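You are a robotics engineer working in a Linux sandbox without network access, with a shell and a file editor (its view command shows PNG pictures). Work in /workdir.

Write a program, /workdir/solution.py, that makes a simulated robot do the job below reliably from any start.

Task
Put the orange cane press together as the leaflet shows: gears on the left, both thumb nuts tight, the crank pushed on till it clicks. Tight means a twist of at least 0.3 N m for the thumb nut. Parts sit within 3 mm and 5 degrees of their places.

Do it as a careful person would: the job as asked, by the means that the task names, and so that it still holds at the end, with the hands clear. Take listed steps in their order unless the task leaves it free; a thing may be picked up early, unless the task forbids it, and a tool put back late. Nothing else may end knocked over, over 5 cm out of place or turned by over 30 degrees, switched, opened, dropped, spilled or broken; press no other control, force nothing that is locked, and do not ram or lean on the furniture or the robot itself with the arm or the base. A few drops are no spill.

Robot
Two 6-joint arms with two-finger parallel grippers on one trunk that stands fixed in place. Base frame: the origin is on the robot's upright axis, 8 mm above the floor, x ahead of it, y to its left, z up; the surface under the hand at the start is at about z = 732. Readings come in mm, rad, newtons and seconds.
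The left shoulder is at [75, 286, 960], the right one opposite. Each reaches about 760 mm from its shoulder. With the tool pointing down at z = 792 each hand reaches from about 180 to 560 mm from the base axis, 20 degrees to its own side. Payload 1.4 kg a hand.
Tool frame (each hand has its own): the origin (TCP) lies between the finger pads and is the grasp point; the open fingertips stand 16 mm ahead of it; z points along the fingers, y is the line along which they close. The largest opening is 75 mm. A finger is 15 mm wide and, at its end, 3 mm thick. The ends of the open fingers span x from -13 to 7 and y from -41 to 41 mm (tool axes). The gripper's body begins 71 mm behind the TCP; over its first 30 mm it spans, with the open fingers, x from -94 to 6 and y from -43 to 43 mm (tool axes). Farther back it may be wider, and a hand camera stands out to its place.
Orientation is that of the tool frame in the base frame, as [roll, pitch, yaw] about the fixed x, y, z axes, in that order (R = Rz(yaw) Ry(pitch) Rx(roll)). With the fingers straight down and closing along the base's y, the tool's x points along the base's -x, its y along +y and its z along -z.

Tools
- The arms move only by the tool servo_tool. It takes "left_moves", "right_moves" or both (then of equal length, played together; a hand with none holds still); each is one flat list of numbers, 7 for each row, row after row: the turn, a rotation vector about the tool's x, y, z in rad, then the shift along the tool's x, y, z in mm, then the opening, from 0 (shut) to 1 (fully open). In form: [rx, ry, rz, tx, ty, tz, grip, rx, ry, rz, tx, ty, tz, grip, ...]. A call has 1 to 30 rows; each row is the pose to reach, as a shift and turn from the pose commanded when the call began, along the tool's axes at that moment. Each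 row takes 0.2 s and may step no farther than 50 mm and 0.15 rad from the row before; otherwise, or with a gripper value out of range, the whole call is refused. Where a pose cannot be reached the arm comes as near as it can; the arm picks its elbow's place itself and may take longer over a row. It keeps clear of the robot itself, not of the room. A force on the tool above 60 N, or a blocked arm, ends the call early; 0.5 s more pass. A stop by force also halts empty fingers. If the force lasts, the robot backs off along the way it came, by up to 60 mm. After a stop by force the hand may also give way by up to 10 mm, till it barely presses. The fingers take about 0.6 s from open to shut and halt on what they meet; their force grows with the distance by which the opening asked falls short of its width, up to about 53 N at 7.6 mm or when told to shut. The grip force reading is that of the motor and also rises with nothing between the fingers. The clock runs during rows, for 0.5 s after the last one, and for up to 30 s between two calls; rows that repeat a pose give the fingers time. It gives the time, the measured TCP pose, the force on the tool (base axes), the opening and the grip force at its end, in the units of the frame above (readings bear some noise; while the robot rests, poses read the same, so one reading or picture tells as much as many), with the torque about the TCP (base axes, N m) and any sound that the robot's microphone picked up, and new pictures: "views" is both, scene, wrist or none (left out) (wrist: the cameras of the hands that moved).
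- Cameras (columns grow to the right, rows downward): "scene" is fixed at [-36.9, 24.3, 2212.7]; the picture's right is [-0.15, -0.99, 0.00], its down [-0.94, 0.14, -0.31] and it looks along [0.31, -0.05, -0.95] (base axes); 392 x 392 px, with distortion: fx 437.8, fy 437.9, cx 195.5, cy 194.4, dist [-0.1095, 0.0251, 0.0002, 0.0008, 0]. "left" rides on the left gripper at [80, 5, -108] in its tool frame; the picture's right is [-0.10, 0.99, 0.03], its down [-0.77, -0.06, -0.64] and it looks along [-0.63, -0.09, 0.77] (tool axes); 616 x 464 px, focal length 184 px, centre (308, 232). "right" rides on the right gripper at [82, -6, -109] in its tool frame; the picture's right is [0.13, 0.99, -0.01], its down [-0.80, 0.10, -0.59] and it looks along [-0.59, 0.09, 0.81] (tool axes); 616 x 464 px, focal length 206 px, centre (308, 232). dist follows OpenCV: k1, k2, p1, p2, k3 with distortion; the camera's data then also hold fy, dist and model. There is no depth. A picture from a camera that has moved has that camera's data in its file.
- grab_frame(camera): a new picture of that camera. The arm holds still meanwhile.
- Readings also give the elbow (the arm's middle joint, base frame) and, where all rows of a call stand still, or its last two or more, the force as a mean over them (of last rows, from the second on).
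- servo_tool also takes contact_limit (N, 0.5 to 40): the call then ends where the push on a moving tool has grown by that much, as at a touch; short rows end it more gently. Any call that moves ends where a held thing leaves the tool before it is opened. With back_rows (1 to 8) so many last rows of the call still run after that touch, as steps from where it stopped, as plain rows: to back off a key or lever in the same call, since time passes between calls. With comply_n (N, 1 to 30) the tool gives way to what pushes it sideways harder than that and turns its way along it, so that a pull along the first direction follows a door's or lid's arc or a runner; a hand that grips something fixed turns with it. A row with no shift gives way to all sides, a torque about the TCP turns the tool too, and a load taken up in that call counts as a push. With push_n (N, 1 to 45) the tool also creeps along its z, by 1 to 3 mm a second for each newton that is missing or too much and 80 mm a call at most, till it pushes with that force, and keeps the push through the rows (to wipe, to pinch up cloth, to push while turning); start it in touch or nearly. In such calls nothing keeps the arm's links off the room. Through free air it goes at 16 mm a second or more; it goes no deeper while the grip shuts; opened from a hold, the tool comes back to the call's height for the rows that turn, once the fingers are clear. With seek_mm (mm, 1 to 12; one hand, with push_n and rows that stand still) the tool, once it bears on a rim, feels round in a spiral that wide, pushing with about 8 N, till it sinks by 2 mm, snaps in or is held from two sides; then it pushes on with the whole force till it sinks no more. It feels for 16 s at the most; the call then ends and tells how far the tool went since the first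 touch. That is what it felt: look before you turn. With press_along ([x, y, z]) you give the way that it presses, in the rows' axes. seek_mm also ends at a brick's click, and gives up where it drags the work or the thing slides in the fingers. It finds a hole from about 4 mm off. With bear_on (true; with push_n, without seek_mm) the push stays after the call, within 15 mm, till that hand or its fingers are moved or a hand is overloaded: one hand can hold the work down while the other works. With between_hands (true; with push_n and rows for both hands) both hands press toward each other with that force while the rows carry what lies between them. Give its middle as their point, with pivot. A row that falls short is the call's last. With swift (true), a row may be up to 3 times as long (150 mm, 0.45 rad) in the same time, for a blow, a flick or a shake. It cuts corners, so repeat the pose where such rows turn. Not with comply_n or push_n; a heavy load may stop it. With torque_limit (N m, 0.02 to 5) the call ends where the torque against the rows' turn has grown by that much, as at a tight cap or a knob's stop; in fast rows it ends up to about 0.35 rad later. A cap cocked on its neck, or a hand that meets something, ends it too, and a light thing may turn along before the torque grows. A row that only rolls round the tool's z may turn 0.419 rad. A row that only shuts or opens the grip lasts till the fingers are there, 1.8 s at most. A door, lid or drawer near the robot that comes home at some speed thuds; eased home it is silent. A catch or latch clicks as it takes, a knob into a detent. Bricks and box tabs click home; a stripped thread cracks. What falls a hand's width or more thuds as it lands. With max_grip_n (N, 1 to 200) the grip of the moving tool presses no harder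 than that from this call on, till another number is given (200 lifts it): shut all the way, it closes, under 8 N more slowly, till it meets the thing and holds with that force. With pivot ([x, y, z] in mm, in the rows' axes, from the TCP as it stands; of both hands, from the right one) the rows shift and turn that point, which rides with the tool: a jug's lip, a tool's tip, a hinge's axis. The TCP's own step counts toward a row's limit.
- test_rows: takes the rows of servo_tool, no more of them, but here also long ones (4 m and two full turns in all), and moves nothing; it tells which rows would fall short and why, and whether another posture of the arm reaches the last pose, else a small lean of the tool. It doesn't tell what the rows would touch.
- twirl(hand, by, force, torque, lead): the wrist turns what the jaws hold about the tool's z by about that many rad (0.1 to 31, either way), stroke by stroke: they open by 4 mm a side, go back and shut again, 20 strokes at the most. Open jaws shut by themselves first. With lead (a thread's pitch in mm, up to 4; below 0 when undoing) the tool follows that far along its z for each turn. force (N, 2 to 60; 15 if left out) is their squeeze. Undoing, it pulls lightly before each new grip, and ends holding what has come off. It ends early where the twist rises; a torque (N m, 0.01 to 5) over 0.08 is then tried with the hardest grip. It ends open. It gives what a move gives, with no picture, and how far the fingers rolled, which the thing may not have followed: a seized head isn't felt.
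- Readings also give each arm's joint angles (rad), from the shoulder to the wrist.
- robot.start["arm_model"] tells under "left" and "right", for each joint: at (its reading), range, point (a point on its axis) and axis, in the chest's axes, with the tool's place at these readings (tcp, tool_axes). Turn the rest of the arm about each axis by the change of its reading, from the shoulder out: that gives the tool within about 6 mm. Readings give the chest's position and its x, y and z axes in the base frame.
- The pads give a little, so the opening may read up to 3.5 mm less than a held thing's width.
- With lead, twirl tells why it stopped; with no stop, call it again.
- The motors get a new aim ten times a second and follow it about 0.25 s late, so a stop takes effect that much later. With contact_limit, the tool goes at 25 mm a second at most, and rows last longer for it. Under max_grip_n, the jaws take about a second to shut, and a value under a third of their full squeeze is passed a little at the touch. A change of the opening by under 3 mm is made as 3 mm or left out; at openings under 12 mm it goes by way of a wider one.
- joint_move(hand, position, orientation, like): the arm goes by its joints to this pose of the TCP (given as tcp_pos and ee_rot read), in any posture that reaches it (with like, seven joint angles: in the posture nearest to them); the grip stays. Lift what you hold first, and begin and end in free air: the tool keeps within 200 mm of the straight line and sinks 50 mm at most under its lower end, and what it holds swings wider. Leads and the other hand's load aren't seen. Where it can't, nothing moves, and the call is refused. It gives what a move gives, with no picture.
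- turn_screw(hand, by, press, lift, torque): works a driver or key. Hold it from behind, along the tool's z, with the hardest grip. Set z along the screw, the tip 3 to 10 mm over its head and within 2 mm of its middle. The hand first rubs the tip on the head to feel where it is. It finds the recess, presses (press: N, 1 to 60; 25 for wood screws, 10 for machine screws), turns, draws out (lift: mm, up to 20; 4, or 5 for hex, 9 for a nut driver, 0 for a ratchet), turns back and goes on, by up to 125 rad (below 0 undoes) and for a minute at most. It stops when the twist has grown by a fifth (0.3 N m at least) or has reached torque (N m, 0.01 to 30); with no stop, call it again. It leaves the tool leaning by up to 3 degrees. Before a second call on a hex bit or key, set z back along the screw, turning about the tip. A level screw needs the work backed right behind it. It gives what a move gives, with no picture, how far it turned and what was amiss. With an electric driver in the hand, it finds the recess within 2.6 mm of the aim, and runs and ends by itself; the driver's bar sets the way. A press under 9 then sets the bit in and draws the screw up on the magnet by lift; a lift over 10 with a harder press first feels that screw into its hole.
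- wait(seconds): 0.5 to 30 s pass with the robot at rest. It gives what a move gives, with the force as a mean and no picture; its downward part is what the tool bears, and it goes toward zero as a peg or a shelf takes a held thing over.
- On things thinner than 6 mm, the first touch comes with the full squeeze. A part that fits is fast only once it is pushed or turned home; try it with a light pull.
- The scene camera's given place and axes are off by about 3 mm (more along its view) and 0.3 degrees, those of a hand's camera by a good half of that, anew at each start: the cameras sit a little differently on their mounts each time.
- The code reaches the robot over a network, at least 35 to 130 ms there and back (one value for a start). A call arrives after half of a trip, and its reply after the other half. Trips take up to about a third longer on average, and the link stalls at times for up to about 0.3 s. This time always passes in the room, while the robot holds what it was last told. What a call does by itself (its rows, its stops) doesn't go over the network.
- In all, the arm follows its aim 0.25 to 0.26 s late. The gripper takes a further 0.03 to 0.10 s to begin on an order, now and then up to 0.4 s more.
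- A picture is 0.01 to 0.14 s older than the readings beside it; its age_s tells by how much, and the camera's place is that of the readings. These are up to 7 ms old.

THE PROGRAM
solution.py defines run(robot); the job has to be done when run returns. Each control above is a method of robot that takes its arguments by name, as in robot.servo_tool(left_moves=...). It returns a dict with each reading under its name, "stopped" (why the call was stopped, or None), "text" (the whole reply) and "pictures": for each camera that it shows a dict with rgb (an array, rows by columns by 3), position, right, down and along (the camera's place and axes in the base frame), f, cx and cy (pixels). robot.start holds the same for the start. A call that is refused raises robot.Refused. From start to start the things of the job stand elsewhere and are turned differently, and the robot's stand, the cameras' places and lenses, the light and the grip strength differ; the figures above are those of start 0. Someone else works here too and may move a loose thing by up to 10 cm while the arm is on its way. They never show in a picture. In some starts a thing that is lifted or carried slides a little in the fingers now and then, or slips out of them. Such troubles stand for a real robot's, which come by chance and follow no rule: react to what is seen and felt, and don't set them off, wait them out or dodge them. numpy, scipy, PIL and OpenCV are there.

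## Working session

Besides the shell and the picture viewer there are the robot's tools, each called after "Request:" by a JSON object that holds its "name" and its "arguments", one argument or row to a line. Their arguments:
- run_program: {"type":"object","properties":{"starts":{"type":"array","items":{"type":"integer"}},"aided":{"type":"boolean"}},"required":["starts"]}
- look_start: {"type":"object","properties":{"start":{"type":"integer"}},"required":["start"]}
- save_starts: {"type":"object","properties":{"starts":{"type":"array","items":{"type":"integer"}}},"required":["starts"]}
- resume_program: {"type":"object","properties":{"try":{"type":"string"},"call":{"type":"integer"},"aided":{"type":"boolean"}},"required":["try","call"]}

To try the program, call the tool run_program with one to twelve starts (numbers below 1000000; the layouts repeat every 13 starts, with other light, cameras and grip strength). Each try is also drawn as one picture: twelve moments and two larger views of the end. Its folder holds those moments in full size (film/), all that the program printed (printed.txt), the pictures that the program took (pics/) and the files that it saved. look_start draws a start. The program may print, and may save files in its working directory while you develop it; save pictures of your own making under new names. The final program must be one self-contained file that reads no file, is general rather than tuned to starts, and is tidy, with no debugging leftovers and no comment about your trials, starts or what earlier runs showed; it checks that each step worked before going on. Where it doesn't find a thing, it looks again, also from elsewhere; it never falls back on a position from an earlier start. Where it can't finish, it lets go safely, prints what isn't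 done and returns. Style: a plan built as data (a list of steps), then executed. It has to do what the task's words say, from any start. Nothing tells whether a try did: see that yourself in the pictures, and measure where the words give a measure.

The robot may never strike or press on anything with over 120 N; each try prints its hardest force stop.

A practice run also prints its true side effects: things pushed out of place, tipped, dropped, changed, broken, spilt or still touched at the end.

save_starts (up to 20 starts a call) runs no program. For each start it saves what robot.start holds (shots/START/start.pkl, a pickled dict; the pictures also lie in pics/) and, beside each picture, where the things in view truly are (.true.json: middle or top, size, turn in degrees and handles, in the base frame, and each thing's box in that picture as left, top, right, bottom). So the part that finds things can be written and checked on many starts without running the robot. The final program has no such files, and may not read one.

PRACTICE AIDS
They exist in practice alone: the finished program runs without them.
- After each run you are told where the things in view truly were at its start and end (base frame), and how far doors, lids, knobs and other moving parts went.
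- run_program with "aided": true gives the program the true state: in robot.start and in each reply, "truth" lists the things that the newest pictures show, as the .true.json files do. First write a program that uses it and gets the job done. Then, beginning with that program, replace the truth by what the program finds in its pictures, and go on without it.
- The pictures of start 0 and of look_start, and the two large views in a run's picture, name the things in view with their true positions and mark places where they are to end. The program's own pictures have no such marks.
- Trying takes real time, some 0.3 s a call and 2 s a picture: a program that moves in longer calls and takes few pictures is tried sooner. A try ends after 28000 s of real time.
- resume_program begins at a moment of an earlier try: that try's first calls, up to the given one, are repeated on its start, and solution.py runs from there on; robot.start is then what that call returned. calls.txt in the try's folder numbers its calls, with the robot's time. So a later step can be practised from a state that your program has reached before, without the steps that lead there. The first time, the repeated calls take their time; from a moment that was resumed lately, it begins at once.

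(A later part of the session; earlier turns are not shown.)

```bash
cd /workdir && cat src/p5_*.py src/p6_*.py
```

```text
# ----------------------------------------------------------------------------------- the filter

class Unknown:
    """A vector or a pose that the filter estimates."""

    def __init__(self, value):
        self.value = np.array(value, float)
        self.size = 6 if self.value.ndim == 2 else len(self.value)

    def changed(self, by):
        return self.value @ twist(by) if self.value.ndim == 2 else self.value + by


def spread(*sigmas):
    return np.diag(np.square(np.hstack(sigmas), dtype=float))


def twist_spread(mm, rad, about=np.eye(4)):
    """Covariance of a twist whose standard deviations are given in the frame `about`."""
    R = about[:3, :3]
    carry = np.block([[R, np.cross(origin(about), R.T).T], [np.zeros((3, 3)), R]])
    return carry @ spread(np.ones(3) * mm, np.ones(3) * rad) @ carry.T


class Filter:
    """A Kalman filter over a changing set of unknowns."""

    def __init__(self):
        self.owners = []
        self.covariance = np.zeros((0, 0))

    def rows(self, unknown):
        return np.array([owner is unknown for owner in self.owners])

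    def add(self, value, covariance, like=None, likeness=0.0):
        """A new unknown; with `like`, it is that share of another one plus noise of the covariance."""
        unknown = Unknown(value)
        grow = np.eye(len(self.owners) + unknown.size, len(self.owners))
        if like is not None:
            grow[len(self.owners):, self.rows(like)] = likeness * np.eye(unknown.size)
        self.covariance = grow @ self.covariance @ grow.T
        self.owners += [unknown] * unknown.size
        self.loosen(unknown, covariance)
        return unknown

    def remove(self, unknown):
        kept = ~self.rows(unknown)
        self.covariance = self.covariance[np.ix_(kept, kept)]
        self.owners = [owner for owner in self.owners if owner is not unknown]

    def loosen(self, unknown, covariance):
        rows = self.rows(unknown)
        self.covariance[np.ix_(rows, rows)] += covariance

    def reset(self, unknown, value, covariance):
        rows = self.rows(unknown)
        unknown.value = value
        self.covariance[rows] = self.covariance[:, rows] = 0
        self.loosen(unknown, covariance)

    def slope(self, measure, unknowns):
        """How a measure changes with all that is estimated, given the unknowns it depends on."""
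        level = measure()
        slope = np.zeros((len(level), len(self.owners)))
        for unknown in set(unknowns):
            value = unknown.value
            for column, step in zip(np.flatnonzero(self.rows(unknown)), 1e-5 * np.eye(unknown.size)):
                unknown.value = unknown.changed(step)
                slope[:, column] = (measure() - level) / 1e-5
                unknown.value = value
        return slope

    def learn(self, slope, prior, change, posterior):
        """Takes in that a measure with this prior covariance was found changed, with that posterior."""
        gain = self.covariance @ slope.T @ inv(prior)
        self.covariance -= gain @ (prior - posterior) @ gain.T
        self.covariance = (self.covariance + self.covariance.T) / 2
        for unknown in set(self.owners):
            unknown.value = unknown.changed((gain @ change)[self.rows(unknown)])


class Thing:
    """A thing on its carrier: the table, the frame or a hand."""

    def __init__(self, kind, carrier, place):
        self.kind, self.carrier, self.place = kind, carrier, place
        self.fitted = self.fallen = False

    def pose(self):
        return self.carrier.pose() @ self.place.value

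    def unknowns(self):
        return self.carrier.unknowns() + [self.place]


class Table:
    def __init__(self, belief):
        self.height = belief.add([738.0], spread(10))

    def pose(self):
        return shift(z=self.height.value[0])

    def unknowns(self):
        return [self.height]


def camera_pose(picture):
    T = shift(*picture["position"])
    u, _, vt = np.linalg.svd(np.array([picture["right"], picture["down"], picture["along"]]).T)
    T[:3, :3] = u @ vt
    return T


def gravity_load(q):
    """The joints' loads by the arm's own weight, in proportion."""
    slope = q[..., 1] + q[..., 2] - math.pi / 2
    wrist = 1.25 * np.cos(slope + q[..., 3]) * (0.074 + 0.06 * np.sin(q[..., 4]))
    elbow = wrist + 0.55 * np.cos(slope) + 0.135 * np.sin(slope)
    return np.stack(np.broadcast_arrays(0, elbow + 1.05 * np.sin(q[..., 1]), elbow, wrist, 0, 0), -1)


class Arm:
    """Where an arm truly is, given its readings: the joints are off, sag, and the tool sits askew.

    What that leaves unexplained is `stray`; it holds near the pose of the last picture and fades with the way.
    """
    STRAY = twist_spread(1.0, 0.3 * DEG)

    def __init__(self, side, belief, reading, picture):
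        self.side, self.belief = side, belief
        self.take(reading)
        self.offsets = belief.add(np.zeros(6), spread([0.025] * 6))
        self.sag = belief.add(np.zeros(6), spread(0, 0.015, 0.015, 0.03, 0, 0))
        self.skew = belief.add(np.eye(4), twist_spread(2, 0.035))
        self.lens = lens = inv(forward(side, self.q)) @ camera_pose(picture)
        self.bracket = belief.add(lens, twist_spread(1.3, 0.2 * DEG))
        self.stray, self.stray_q, self.old_strays = belief.add(np.zeros(6), self.STRAY), self.q, []
        stalk_end = apply(lens, box(5, 5, (-18, -8)))
        self.camera_shape = dark_shape(8, apply(lens, box(13, 13, (-24, 1))), np.vstack([stalk_end, box((-20, -15), 5, (-123, -112))]))

    def take(self, reading):
        T = shift(*reading[self.side + "_tcp_pos"])
        T[:3, :3] = Rotation.from_euler("xyz", reading[self.side + "_ee_rot"]).as_matrix()
        self.q = inverse(self.side, T)
        self.width = reading[self.side + "_gripper_width"]
        self.force = np.array(reading[self.side + "_wrist_force"])
        self.moment = np.array(reading[self.side + "_moment"])

    def likeness(self, q):
        return np.exp(-norm((q - self.stray_q) * (1, 1, 1, 0.5, 0.5, 0.3)) / 0.5)

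    def true_joints(self, q):
        return q + self.offsets.value + self.sag.value * gravity_load(q)

    def tool_error(self, q):
        return self.skew.value @ twist(self.likeness(q)[..., None] * self.stray.value)

    def pose(self, q=None):
        q = self.q if q is None else q
        return forward(self.side, self.true_joints(q)) @ self.tool_error(q)

    def joints(self, T, rounds=3):
        """The readings at which the tool truly has the pose T."""
        q = inverse(self.side, T)
        for _ in range(rounds):
            q = inverse(self.side, T @ inv(self.tool_error(q))) + q - self.true_joints(q)
        return q

    def unknowns(self):
        return [self.offsets, self.sag, self.skew, self.stray]

    def bodies(self, q, width):
        tool = self.pose(q)
        return [(gripper_shape(round(width)), tool), (self.camera_shape, tool),
                *zip(LINK_SHAPES, links(self.side, self.true_joints(q)))]

    def forget_views(self):
        while self.old_strays:
            self.belief.remove(self.old_strays.pop())

    def view(self, picture, other):
        """The view of a picture that this hand's camera has just taken."""
        self.q = inverse(self.side, camera_pose(picture) @ inv(self.lens))
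        self.old_strays.append(self.stray)
        q, width, q_other, width_other = self.q, self.width, other.q, other.width
        likeness = min(self.likeness(q), 0.97)
        stray = self.belief.add(likeness * self.stray.value, (1 - likeness**2) * self.STRAY, self.stray, likeness)
        self.stray, self.stray_q = stray, q

        def tool():
            return forward(self.side, self.true_joints(q)) @ self.skew.value @ twist(stray.value)

        def blockers():
            others = [(shape, T, 8) for shape, T in other.bodies(q_other, width_other)]
            return [(gripper_shape(round(width)), tool(), 1.5), (SHELF, np.eye(4), 5)] + others

        return View(picture, lambda: tool() @ self.bracket.value, self.unknowns() + [self.bracket], blockers)
# ------------------------------------------------------------------------------------ the world

CELL = 4
AREA_X, AREA_Y = np.meshgrid(np.arange(120, 1040, CELL), np.arange(-700, 700, CELL), indexing="ij")
TABLE_MIDDLE = dark_shape(50, box((260, 760), 480, (-1, 0)))


def depth_in(region):
    """How far each cell lies inside the region."""
    return CELL * cv2.distanceTransform(region.astype(np.uint8), cv2.DIST_L2, 5)


def stencil(points):
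    """A filter that answers where the plan of these points is filled and its surroundings are not."""
    half = int(np.abs(points[:, :2]).max() / CELL) + 7
    cells = np.round(points[:, 1::-1] / CELL).astype(np.int32) + half
    filled = np.zeros((2 * half + 1,) * 2)
    filled[cells[:, 1], cells[:, 0]] = 1
    around = np.abs(depth_in(1 - cv2.fillConvexPoly(0 * filled, cv2.convexHull(cells), 1)) - 14) < 7
    return filled / filled.sum() - 0.8 * around / around.sum()


class World:
    """All that is known of the table, the things on it and the arms."""

    def __init__(self, belief, arms, scene_picture):
        self.belief, self.arms = belief, arms
        self.table = Table(belief)
        self.size = belief.add([1.0], spread(0.04))
        self.scene_camera = belief.add(camera_pose(scene_picture), twist_spread((2.5, 2.5, 5), 0.3 * DEG))
        self.things, self.frame = [], None
        self.table_top = np.ones(AREA_X.shape, np.uint8)

    @property
    def scale(self):
        return self.size.value[0]

    def sized(self, T, power=1):
        """A pose of the design at the size of this press."""
        return scaling(self.scale**power) @ T @ scaling(self.scale**-power)

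    def resize(self, kind):
        return scaling(self.scale if kind.scaled else 1)

    def body(self, thing):
        return thing.pose() @ self.resize(thing.kind)

    def scene_view(self, picture):
        stances = [(arm, arm.q, arm.width) for arm in self.arms]

        def blockers():
            return [(SHELF, np.eye(4), 5)] + [(shape, T, 10) for arm, q, width in stances for shape, T in arm.bodies(q, width)]

        return self.coloured(View(picture, lambda: self.scene_camera.value, [self.scene_camera], blockers))

    def hand_view(self, arm, picture):
        return self.coloured(arm.view(picture, next(other for other in self.arms if other is not arm)))

    def coloured(self, view):
        view.learn_colours(view.cover([(TABLE_MIDDLE, self.table.pose())]) & self.open_pixels(view))
        return view

    def open_pixels(self, view):
        """The pixels that neither the robot nor a known thing fills."""
        bodies = [body[:2] for body in view.blockers()] + [(thing.kind.bulk, self.body(thing)) for thing in self.things]
        return 1 - cv2.dilate(view.cover(bodies), np.ones((3, 3)))

    def blockers(self, view, subject):
        return view.blockers() + [(thing.kind.shape, self.body(thing), 0.3) for thing in self.things if thing is not subject]

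    def observe(self, view, thing, least=0.3):
        """Fits a thing to a view and learns from it. Gives the fit's rating, or None if it is out of sight."""
        def in_camera():
            return inv(view.pose()) @ thing.pose()

        shape, C, resize = thing.kind.shape, in_camera(), scaling(self.scale)
        bodies = [(blocker, inv(view.pose()) @ T, margin) for blocker, T, margin in self.blockers(view, thing)]
        outline = Outline(view, shape, C @ resize, bodies, 250)
        if outline.share(C @ resize) < 0.12:
            return None
        slope = self.belief.slope(lambda: np.r_[untwist(inv(C) @ in_camera()), math.log(self.scale)],
                                  view.unknowns + thing.unknowns() + [self.size])
        prior = slope @ self.belief.covariance @ slope.T + spread([0.1 + 0.15 / outline.pixels_per_mm] * 3,
                                                                  [0.15 / shape.radius] * 3, 0.3 / shape.radius / outline.pixels_per_mm)
        rough = search(lambda v, mm: outline.rate(C @ twist(v) @ resize, blur_for(mm * outline.pixels_per_mm)),
                       prior[:6, :6], shape.radius)
        edges = Outline(view, shape, C @ twist(rough) @ resize, bodies, 900).edges * np.array([self.scale] * 2 + [1] * 3)[:, None]
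        if len(edges) < 12:
            return None
        change, posterior = fit_edges(view, edges, C, np.r_[rough, 0], prior)
        fitted = C @ twist(change[:6]) @ scaling(self.scale * (1 + change[6]))
        outline = Outline(view, shape, fitted, bodies, 400)
        rating = outline.rate(fitted[None], 1)[0] / (outline.share(fitted) + 0.03)
        if change @ inv(prior) @ change > 60:
            return 0.0
        if rating >= least:
            self.belief.learn(slope, prior, change, posterior)
        return rating

    def top_view(self, views, masks, colour, height):
        """How much the views agree that the colour is there, for each cell at a height over the table."""
        cells = np.dstack([AREA_X, AREA_Y, np.full(AREA_X.shape, height)])
        total, count = 0.0, 0.3
        for view, mask in zip(views, masks):
            points = apply(inv(view.pose()) @ self.table.pose(), cells)
            uv = view.project(points)
            seen = sample(mask, uv) * (points[..., 2] > 50)
            total += seen * (1 - view.colour("table", uv) if colour == "other" else 1 + view.colour(colour, uv)) / 2
            count += seen
        return total / count

    def find_table_top(self, views):
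        """The table top is the largest patch of its grey with the gaps closed; the leaflet hides a corner."""
        grey = self.top_view(views, [self.open_pixels(view) for view in views], "table", 0) > 0.45
        grey = cv2.morphologyEx(grey.astype(np.uint8), cv2.MORPH_OPEN, np.ones((7, 7)))
        _, patches, sizes, _ = cv2.connectedComponentsWithStats(grey)
        largest = (patches == 1 + sizes[1:, cv2.CC_STAT_AREA].argmax()).astype(np.uint8)
        hull = cv2.fillConvexPoly(0 * largest, cv2.convexHull(cv2.findNonZero(largest)), 1)
        self.table_top = (depth_in(depth_in(1 - largest) < 150) > 160) & hull
        self.discover(views, LEAFLET, (depth_in(1 - self.table_top) > 40) & (AREA_X > origin(self.frame.pose())[0]))

    def likely_places(self, views, masks, kind, region, rests):
        """(merit, pose) pairs at which the plan of a thing matches the top views, best first."""
        found = []
        for rest in map(self.sized, rests):
            shape, T = kind.shape, rest @ self.resize(kind)
            points, _, colours = shape.faces
            layers = [("other", shape.skin)] + [(name, points[colours == name]) for name in np.setdiff1d(colours, PLAIN)]
            layers = [(name, apply(T, points)[apply(T, points)[:, 2] < 60]) for name, points in layers]
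            tops = [self.top_view(views, masks, name, points[:, 2].mean()) for name, points in layers]
            for yaw in np.arange(0, max(kind.period, 0.1), 15 * DEG) - kind.period / 2:
                merit = region * np.mean([cv2.filter2D(top, -1, stencil(apply(turn("z", yaw), points)))
                                          for top, (_, points) in zip(tops, layers)], 0)
                for _ in range(3):
                    i = np.unravel_index(merit.argmax(), merit.shape)
                    found.append((merit[i], shift(AREA_X[i], AREA_Y[i]) @ turn("z", yaw) @ rest))
                    merit[np.hypot(AREA_X - AREA_X[i], AREA_Y - AREA_Y[i]) < 30] = 0
        found.sort(key=lambda pair: -pair[0])
        return [pair for pair in found[:24] if pair[0] > max(0.6 * found[0][0], 0.05)]

    def rater(self, views, masks, kind, T):
        """A function that rates twists of the pose T, about the table's axes, in all views."""
        shape, resize, seen = kind.shape, self.resize(kind), []
        for view, mask in zip(views, masks):
            to_camera = inv(view.pose()) @ self.table.pose()
            middle = apply(to_camera @ T, [shape.centre])
            if middle[0, 2] > 50 and (shape.radius > 150 or view.contains(view.project(middle))[0]):
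                outline = Outline(view, shape, to_camera @ T @ resize, (), 100, mask)
                seen.append((outline, to_camera @ shift(*origin(T)), min(1, 2 * outline.pixels_per_mm)))
        rest = shift(*-origin(T)) @ T @ resize
        whole = 0.3 + sum(weight * (0.25 + 0.75 * outline.share(C @ rest)) for outline, C, weight in seen)

        def rate(twists, mm):
            return sum((weight * outline.rate(C @ twist(twists) @ rest, blur_for(mm * outline.pixels_per_mm))
                        for outline, C, weight in seen), np.zeros(len(twists))) / whole

        return rate

    def best_place(self, views, kind, region, rests):
        """The rating and the pose of what looks most like a thing of this kind that isn't known yet."""
        masks = [self.open_pixels(view) for view in views]
        slack = 3 + 0.04 * kind.shape.radius
        best, place = -1, None
        for merit, T in self.likely_places(views, masks, kind, region, rests):
            T = displaced(T, search(self.rater(views, masks, kind, T), spread(slack, slack, 0, 0, 0, 0.1), kind.shape.radius, 60))
            rating = merit / 2 + self.rater(views, masks, kind, T)(np.zeros((1, 6)), 0)[0]
            if rating > best:
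                best, place = rating, T
        return best, place

    def discover(self, views, kind, region, least=0.2):
        rating, place = self.best_place(views, kind, region, kind.rests)
        if rating <= least:
            return None
        thing = Thing(kind, self.table, self.belief.add(place, self.lying(place)))
        thing.rating = rating
        self.things.append(thing)
        return thing

    def confirm(self, views, thing):
        """Looks for a thing at its place and around it, and forgets it if it is gone. Tells whether it has stayed."""
        old, kind = thing.place.value, thing.kind
        self.belief.loosen(thing.place, self.lying(old, 3, 0.08))
        if (self.observe(views[0], thing, 0.55) or 0) >= 0.55:
            return True
        self.things.remove(thing)
        rating, place = self.best_place(views, kind, np.hypot(AREA_X - old[0, 3], AREA_Y - old[1, 3]) < 130,
                                        [self.sized(shift(-old[0, 3], -old[1, 3]) @ old, -1)])
        if rating < 0.3:
            self.belief.remove(thing.place)
            return False
        self.things.append(thing)
        yaw = heading(place @ inv(old))
        place = displaced(place, np.r_[0, 0, 0, -Z * (kind.period * round(yaw / kind.period) if kind.period else yaw)])
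        self.belief.reset(thing.place, place, self.lying(place))
        self.observe(views[0], thing, 0.15)
        return norm(origin(place - old)) < 12 and abs(heading(place @ inv(old))) < 0.25

    def hand_over(self, thing, carrier, place, covariance):
        thing.carrier = carrier
        self.belief.reset(thing.place, place, covariance)

    def find(self, kind):
        return [thing for thing in self.things if thing.kind is kind]

    def find_rest(self, views):
        """The rollers hide most of their rest, so it is looked for beside each of them."""
        masks = [self.open_pixels(view) for view in views]
        places = [roller.place.value @ self.sized(shift(side * REST_SPACING, 0, -REST_AXIS))
                  for roller in self.find(GREEN) + self.find(BLUE) for side in (-1, 1)]
        if places:
            place = max(places, key=lambda T: self.rater(views, masks, REST, T)(np.zeros((1, 6)), 8)[0])
            self.things.append(Thing(REST, self.table, self.belief.add(place, self.lying(place))))

    @staticmethod
    def lying(T, mm=5.0, rad=0.12):
        """Covariance of a thing that lies on the table at about the pose T."""
        return twist_spread((mm, mm, 0.2), (0.003, 0.003, rad), inv(T) @ shift(*origin(T)))
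```

```bash
cd /workdir && cat src/p7_*.py src/p8_*.py
```

```text
# ------------------------------------------------------------------------------- moving a hand

FULL_OPENING = 75
LEVERS = np.array([450, 450, 350, 250, 200, 130])
JOINT_SETS = np.array(list(itertools.product((0.0, 1.0), repeat=6)))[1:]


class Setback(Exception):
    """Something did not go as meant; the step goes on from how things are now."""


def tolerance(x, y, z, degrees):
    return np.r_[x, y, z, np.ones(3) * degrees * DEG]


def paced(waypoints, mm):
    """Rows along joint waypoints that start and end gently, about `mm` apart."""
    q = np.array(waypoints)
    along = np.r_[0, np.cumsum(norm(np.diff(q, axis=0) * LEVERS))]
    at = along[-1] * (1 - np.cos(np.linspace(0, math.pi, math.ceil(along[-1] / mm) + 2)[1:])) / 2
    return np.stack([np.interp(at, along, joint) for joint in q.T], 1)


class Hand(Arm):
    """Drives an arm. A joint stirs only once its aim leads by `drag` (backwards, forwards), which is learnt."""

    def __init__(self, robot, side, belief):
        super().__init__(side, belief, robot.start, robot.start["pictures"][side])
        self.robot, self.aim, self.opening = robot, self.q, self.width
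        self.drag = DEG * np.array([[-0.45, -1.6, -1.1, -0.8, -0.6, -0.55], [0.4, 1.45, 0.9, 0.8, 0.5, 0.5]])

    def picture(self):
        return self.robot.grab_frame(camera=self.side)["pictures"][self.side]

    def rest_here(self):
        """Sets the aim to where the arm is, so that it is known again."""
        self.aim = self.q
        T = forward(self.side, self.q)
        with contextlib.suppress(self.robot.Refused):
            self.take(self.robot.joint_move(hand=self.side, position=origin(T).tolist(),
                                            orientation=Rotation.from_matrix(T[:3, :3]).as_euler("xyz").tolist()))

    def play(self, aims, openings=None):
        """Plays rows of joint aims and openings in mm."""
        aims = np.clip(aims, np.maximum(JOINT_LOW, (-9, -9, STRETCHED + 0.03, -9, -9, -9)), JOINT_HIGH)
        openings = np.clip(np.broadcast_to(self.opening if openings is None else openings, len(aims)), 0, FULL_OPENING)
        for first in range(0, len(aims), 30):
            chunk, grip = aims[first:first + 30], openings[first:first + 30]
            rows = untwist(inv(forward(self.side, self.aim)) @ forward(self.side, chunk))
            moves = np.c_[rows[:, 3:], rows[:, :3], grip / FULL_OPENING].ravel().tolist()
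            reply = self.robot.servo_tool(**{self.side + "_moves": moves}, swift=True)
            self.take(reply)
            self.aim, self.opening = chunk[-1], grip[-1]
            if reply["stopped"] or "out of reach" in reply["text"]:
                self.rest_here()
                raise Setback(f"the {self.side} arm stopped short: {reply['stopped'] or 'out of reach'}")

    def lead(self, direction):
        """How far the aims should lead for joints that move this way (-1 to 1)."""
        return self.drag.mean(0) + 0.4 * (self.drag[1] - self.drag[0]) * direction

    def grip(self, opening):
        self.play([self.q + self.lead(0)] * 3, opening)

    def glide(self, waypoints, mm=35, opening=None):
        path = paced([self.q, *waypoints], mm)
        self.play(path + self.lead(np.tanh(np.diff([self.q, *path], axis=0) / (0.005 * DEG))), opening)

    def line(self, *poses):
        """Joint waypoints for straight ways between tool poses."""
        return list(self.joints(np.vstack([between(A, B, 8) for A, B in zip(poses, poses[1:])])))

    def slide(self, *poses, mm=12):
        self.glide(self.line(self.pose(), *poses), mm)

    def pulse(self, turns):
        """Turns some joints a little by a short push past their drag."""
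        q, direction = self.q, np.sign(turns)
        which, yielding = ((direction > 0).astype(int), np.arange(6)), np.array([0.6, 1.3, 1.2, 0.8, 0.5, 0.5])
        push = q + np.where(direction, self.drag[which] + turns / yielding, self.lead(0))
        self.play([push, push, q + turns + self.lead(0)])
        gone = (self.q - q) * direction
        missing = (np.abs(turns) - gone) / yielding * np.where(gone > 0.04 * DEG, 0.6, 1.0)
        self.drag[which] += direction * np.clip(missing, -0.4 * DEG, 0.3 * DEG)

    def settle(self, goal, within, point=np.eye(4), axes=np.eye(4), tries=8):
        """Brings a frame that rides with the tool to a goal, within a tolerance along the given axes."""
        weigh = np.kron(np.eye(2), axes[:3, :3].T) / within[:, None]
        for left in range(tries, -1, -1):
            error = weigh @ difference(goal, self.pose() @ point)
            if np.abs(error).max() < 1 or not left:
                return np.abs(error).max()
            J = weigh @ jacobian(self.side, self.q, point)
            used = J.T * JOINT_SETS[:, :, None]
            turns = np.linalg.solve(used @ used.swapaxes(1, 2) + spread(0.15 * norm(J.T)), used @ error[:, None])[..., 0]
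            scatter = JOINT_SETS * norm(J.T) * np.hypot(DEG * np.array([0.05, 0.08, 0.08, 0.06, 0.05, 0.05]), 0.15 * turns)
            self.pulse(np.clip(turns[np.hypot(norm(turns @ J.T - error), norm(scatter)).argmin()], -2 * DEG, 2 * DEG))
# ------------------------------------------------------------------------------------- planning

FAR = 25
HAND_OVER_COST = 4.0


def gap(a, A, b, B):
    """The clearance between two shapes at their poses, up to FAR."""
    least = FAR
    for shape, other, T in ((a, b, inv(B) @ A), (b, a, inv(A) @ B)):
        points = apply(T, shape.skin)
        points = points[((points > other.low - FAR) & (points < other.high + FAR)).all(1)]
        if len(points):
            least = min(least, other.distance(points).min())
    return least


def cheapest(costs, toll, patience=40):
    """The least sum of cost and toll, and its index. Tolls are never negative and dear to work out."""
    best, choice = np.inf, None
    for flat in np.argsort(costs, axis=None)[:patience]:
        index = np.unravel_index(flat, costs.shape)
        if costs[index] >= best:
            break
        total = costs[index] + toll(*index)
        if total < best:
            best, choice = total, index
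    return best, choice


def raised(T, way):
    return shift(*np.moveaxis(way, -1, 0)) @ T


def way_out(tool, length=60):
    """The way by which a tool leaves a thing on the table: half upwards, half backwards."""
    return length * unit(Z - tool[..., :3, 2])


class Room:
    """What an arm has to keep clear of just now."""

    def __init__(self, world, hand, ignored=None):
        self.hand, self.floor, self.tolls = hand, origin(world.table.pose())[2], {}
        self.load = [(thing.kind.bulk, inv(hand.pose()) @ world.body(thing)) for thing in world.things if thing.carrier is hand]
        self.obstacles = [(SHELF, np.eye(4))] + [(thing.kind.bulk, world.body(thing)) for thing in world.things
                                                 if thing.carrier is not hand and thing is not ignored]
        self.obstacles += [body for arm in world.arms if arm is not hand for body in arm.bodies(arm.q, arm.width)]
        corners = [apply(T, shape.corners) for shape, T in self.obstacles]
        self.low, self.high = np.array([c.min(0) for c in corners]), np.array([c.max(0) for c in corners])

    def clearance(self, bodies):
        """The least gap between these bodies and any obstacle, and their height over the table."""
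        least, lowest = FAR, np.inf
        for shape, T in bodies:
            corners = apply(T, shape.corners)
            lowest = min(lowest, corners[:, 2].min())
            for i in np.flatnonzero(((corners.max(0) > self.low - FAR) & (corners.min(0) < self.high + FAR)).all(1)):
                if least > 0:
                    least = min(least, gap(shape, T, *self.obstacles[i]))
        return least, lowest - self.floor

    def strain(self, tools, ways):
        """The cost of standing at these tool poses and at the ends of their ways; infinite out of reach."""
        hand, ways = self.hand, np.broadcast_to(ways, origin(tools).shape)
        cost = np.full(tools.shape[:-2], np.inf)
        lens = origin(tools @ hand.bracket.value)
        able = (tools[..., 2, 2] < -0.3) & (lens[..., 2] > self.floor + 22) & (norm(origin(tools) - arm_base(hand.side)) < 770)
        if able.any():
            spare = np.minimum(*(leeway(hand.joints(T, 1)) for T in (tools[able], raised(tools[able], ways[able]))))
            cost[able] = np.where(spare > 0.035, 0.06 / spare, np.inf) + 14 * (1 + tools[able][:, 2, 2])**2
        return cost

    def crowding(self, tool, way, opening):
        """The cost of how close the arm comes to things on a straight way; infinite if it touches."""
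        key = np.r_[tool[:3, :3].ravel() * 50, origin(tool), way, opening].round().astype(int).tobytes()
        if key not in self.tolls:
            least = FAR
            for q in self.hand.joints(raised(tool, way * np.linspace(0, 1, 2 + int(norm(way) / 25))[:, None])):
                if least > 1:
                    clear, height = self.clearance(self.hand.bodies(q, opening))
                    least = min(least, clear, 4 * height)
            self.tolls[key] = 8 / min(least, 12) - 8 / 12 if least > 1 else np.inf
        return self.tolls[key]

    def freedom(self, q, opening):
        tool = self.hand.pose(q)
        clear, height = self.clearance(self.hand.bodies(q, opening) + [(shape, tool @ T) for shape, T in self.load])
        return min(clear, height / 3)

    def escapes(self, q):
        """Postures above or behind q, for a route to pass."""
        T = forward(self.hand.side, q)
        near = [q] + [inverse(self.hand.side, raised(T, way)) for way in (50 * Z, 110 * Z, -60 * T[:3, 2], -130 * T[:3, 2])]
        found = np.array([p - (0, lift, 0, 0, 0, 0) for p in near for lift in (0, 0.12, 0.3, 0.55)])[1:]
        return found[leeway(found) > 0.02]

    def route(self, goal, opening):
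        """Joint waypoints from where the arm is to the goal, clear of everything."""
        ends = np.array([self.hand.q, goal])
        nodes = np.vstack([ends, *map(self.escapes, ends)])
        at_ends = np.array([self.freedom(q, opening) for q in ends])

        def passable(q):
            allowed = (np.minimum(at_ends - 1.5, 0.7 * at_ends) + 0.1 * norm((q - ends) * LEVERS)).min()
            return self.freedom(q, opening) > min(allowed, FAR - 3)

        nodes = nodes[[passable(q) for q in nodes]]
        lengths = norm((nodes[:, None] - nodes) * LEVERS) + 20
        tested = set()
        while True:
            total, before = dijkstra(lengths, indices=1, return_predecessors=True)
            if np.isinf(total[0]):
                raise Setback("there is no clear way for the arm")
            way = [0]
            while way[-1] != 1:
                a, b = way[-1], before[way[-1]]
                if (a, b) not in tested and not all(map(passable, np.linspace(nodes[a], nodes[b], 2 + int(lengths[a, b] / 22))[1:-1])):
                    lengths[a, b] = lengths[b, a] = np.inf
                    break
                tested.add((a, b))
                way.append(b)
            else:
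                return nodes[way[1:]]


class Planner:
    """Chooses hands, grips and, where need be, places to set a thing down on its way to a step's seat."""

    def __init__(self, world, step):
        self.world, self.step = world, step
        poses, widths, self.grip_costs = map(np.array, zip(*step.kind.grips))
        self.grips, self.widths = world.sized(poses), widths * world.scale
        self.seat_costs = None

    def seats(self):
        """Poses at which the thing may be let go, the ways out from them, and what each costs."""
        step, frame = self.step, self.world.frame.pose()
        ways = (step.entry + step.hover - step.drops)[:, None] * self.world.scale * (frame[:3, :3] @ step.direction)
        return frame @ self.world.sized(step.releases), ways, step.drops / 20

    def best_seat(self, room, grip, width):
        poses, ways, costs = self.seats()
        tools = poses @ grip
        cost, choice = cheapest(costs + room.strain(tools, ways), lambda i: room.crowding(tools[i], ways[i], width + 6))
        return cost, choice

    def spots(self, thing):
        """Poses on bare table in front of the robot, and what each costs."""
        world, kind = self.world, thing.kind
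        bare = world.table_top.copy()
        for other in world.things:
            if other is not thing:
                plan = (apply(world.body(other), other.kind.bulk.corners)[:, 1::-1] - (AREA_Y[0, 0], AREA_X[0, 0])) / CELL
                cv2.fillConvexPoly(bare, cv2.convexHull(plan.round().astype(np.int32)), 0)
        spare = depth_in(bare) - kind.shape.radius
        costs = np.where((spare > 8) & (AREA_X > 270) & (AREA_X < 620) & (np.abs(AREA_Y) < 450), 25 / np.clip(spare, 1, 70), np.inf)
        costs += np.hypot(AREA_X - 380, AREA_Y / 2) / 400
        rests = kind.falls if kind in (GREEN, BLUE) else kind.rests + kind.falls * (thing.fallen)
        yaws = turn("z", np.arange(0, 2 * math.pi, 30 * DEG))
        poses, prices = [], []
        while np.isfinite(costs.min()) and len(poses) < 30 * len(rests):
            i = np.unravel_index(costs.argmin(), costs.shape)
            for rest in map(world.sized, rests):
                middle = apply(rest, [kind.shape.centre])[0]
                poses.append(world.table.pose() @ shift(AREA_X[i], AREA_Y[i]) @ yaws @ shift(*-middle[:2]) @ rest)
                prices.append([costs[i]] * len(yaws))
            costs[np.hypot(AREA_X - AREA_X[i], AREA_Y - AREA_Y[i]) < 60] = np.inf
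        return np.reshape(poses, (-1, 4, 4)), np.ravel(prices)

    def prospects(self, thing):
        """What it will cost to finish from each hand's grips, and from each spot on the table."""
        rooms = [Room(self.world, hand, thing) for hand in self.world.arms]
        if self.seat_costs is None:
            self.seat_costs = np.array([[self.best_seat(room, *grip)[0] for grip in zip(self.grips, self.widths)] for room in rooms])
        spots, prices = self.spots(thing)
        tools = spots[:, None] @ self.grips
        strains = np.array([room.strain(tools, 45 * Z) for room in rooms])
        held = self.seat_costs
        for _ in range(3):
            lying = prices + HAND_OVER_COST + (strains + (self.grip_costs + held)[:, None]).min((0, 2))
            held = np.minimum(self.seat_costs, (strains + lying[:, None]).min(1, initial=np.inf))
        return held, spots, lying

    def opening(self, grip):
        return min(self.widths[grip] + 18, FULL_OPENING)

    def best_grip(self, thing, favourite=None):
        """The hand and the number of the grip by which to pick the thing up, or None."""
        rooms = [Room(self.world, hand) for hand in self.world.arms]
        tools = thing.pose() @ self.grips
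        ways = way_out(tools)
        costs = self.prospects(thing)[0] + self.grip_costs + [room.strain(tools, ways) + (room.hand is not favourite) / 2 for room in rooms]
        cost, choice = cheapest(costs, lambda h, g: rooms[h].crowding(tools[g], ways[g], self.opening(g)), 300)
        self.cost = cost
        return None if choice is None else (self.world.arms[choice[0]], choice[1])

    def best_place(self, thing):
        """Where the hand that holds the thing should put it: the number of a release, or else a pose on the table."""
        hand, grip = thing.carrier, inv(thing.place.value)
        room = Room(self.world, hand)
        seat_cost, seat = self.best_seat(room, grip, hand.width)
        _, spots, lying = self.prospects(thing)
        tools = spots @ grip
        spot_cost, choice = cheapest(np.minimum(lying, 99) + room.strain(tools, 45 * Z),
                                     lambda i: room.crowding(tools[i], way_out(tools[i]), hand.width + 18), 150)
        if seat is None and choice is None:
            raise Setback(f"there is no place to put the {thing.kind.name}")
        return (seat[0], None) if seat_cost < spot_cost + 2 else (None, spots[choice])
```

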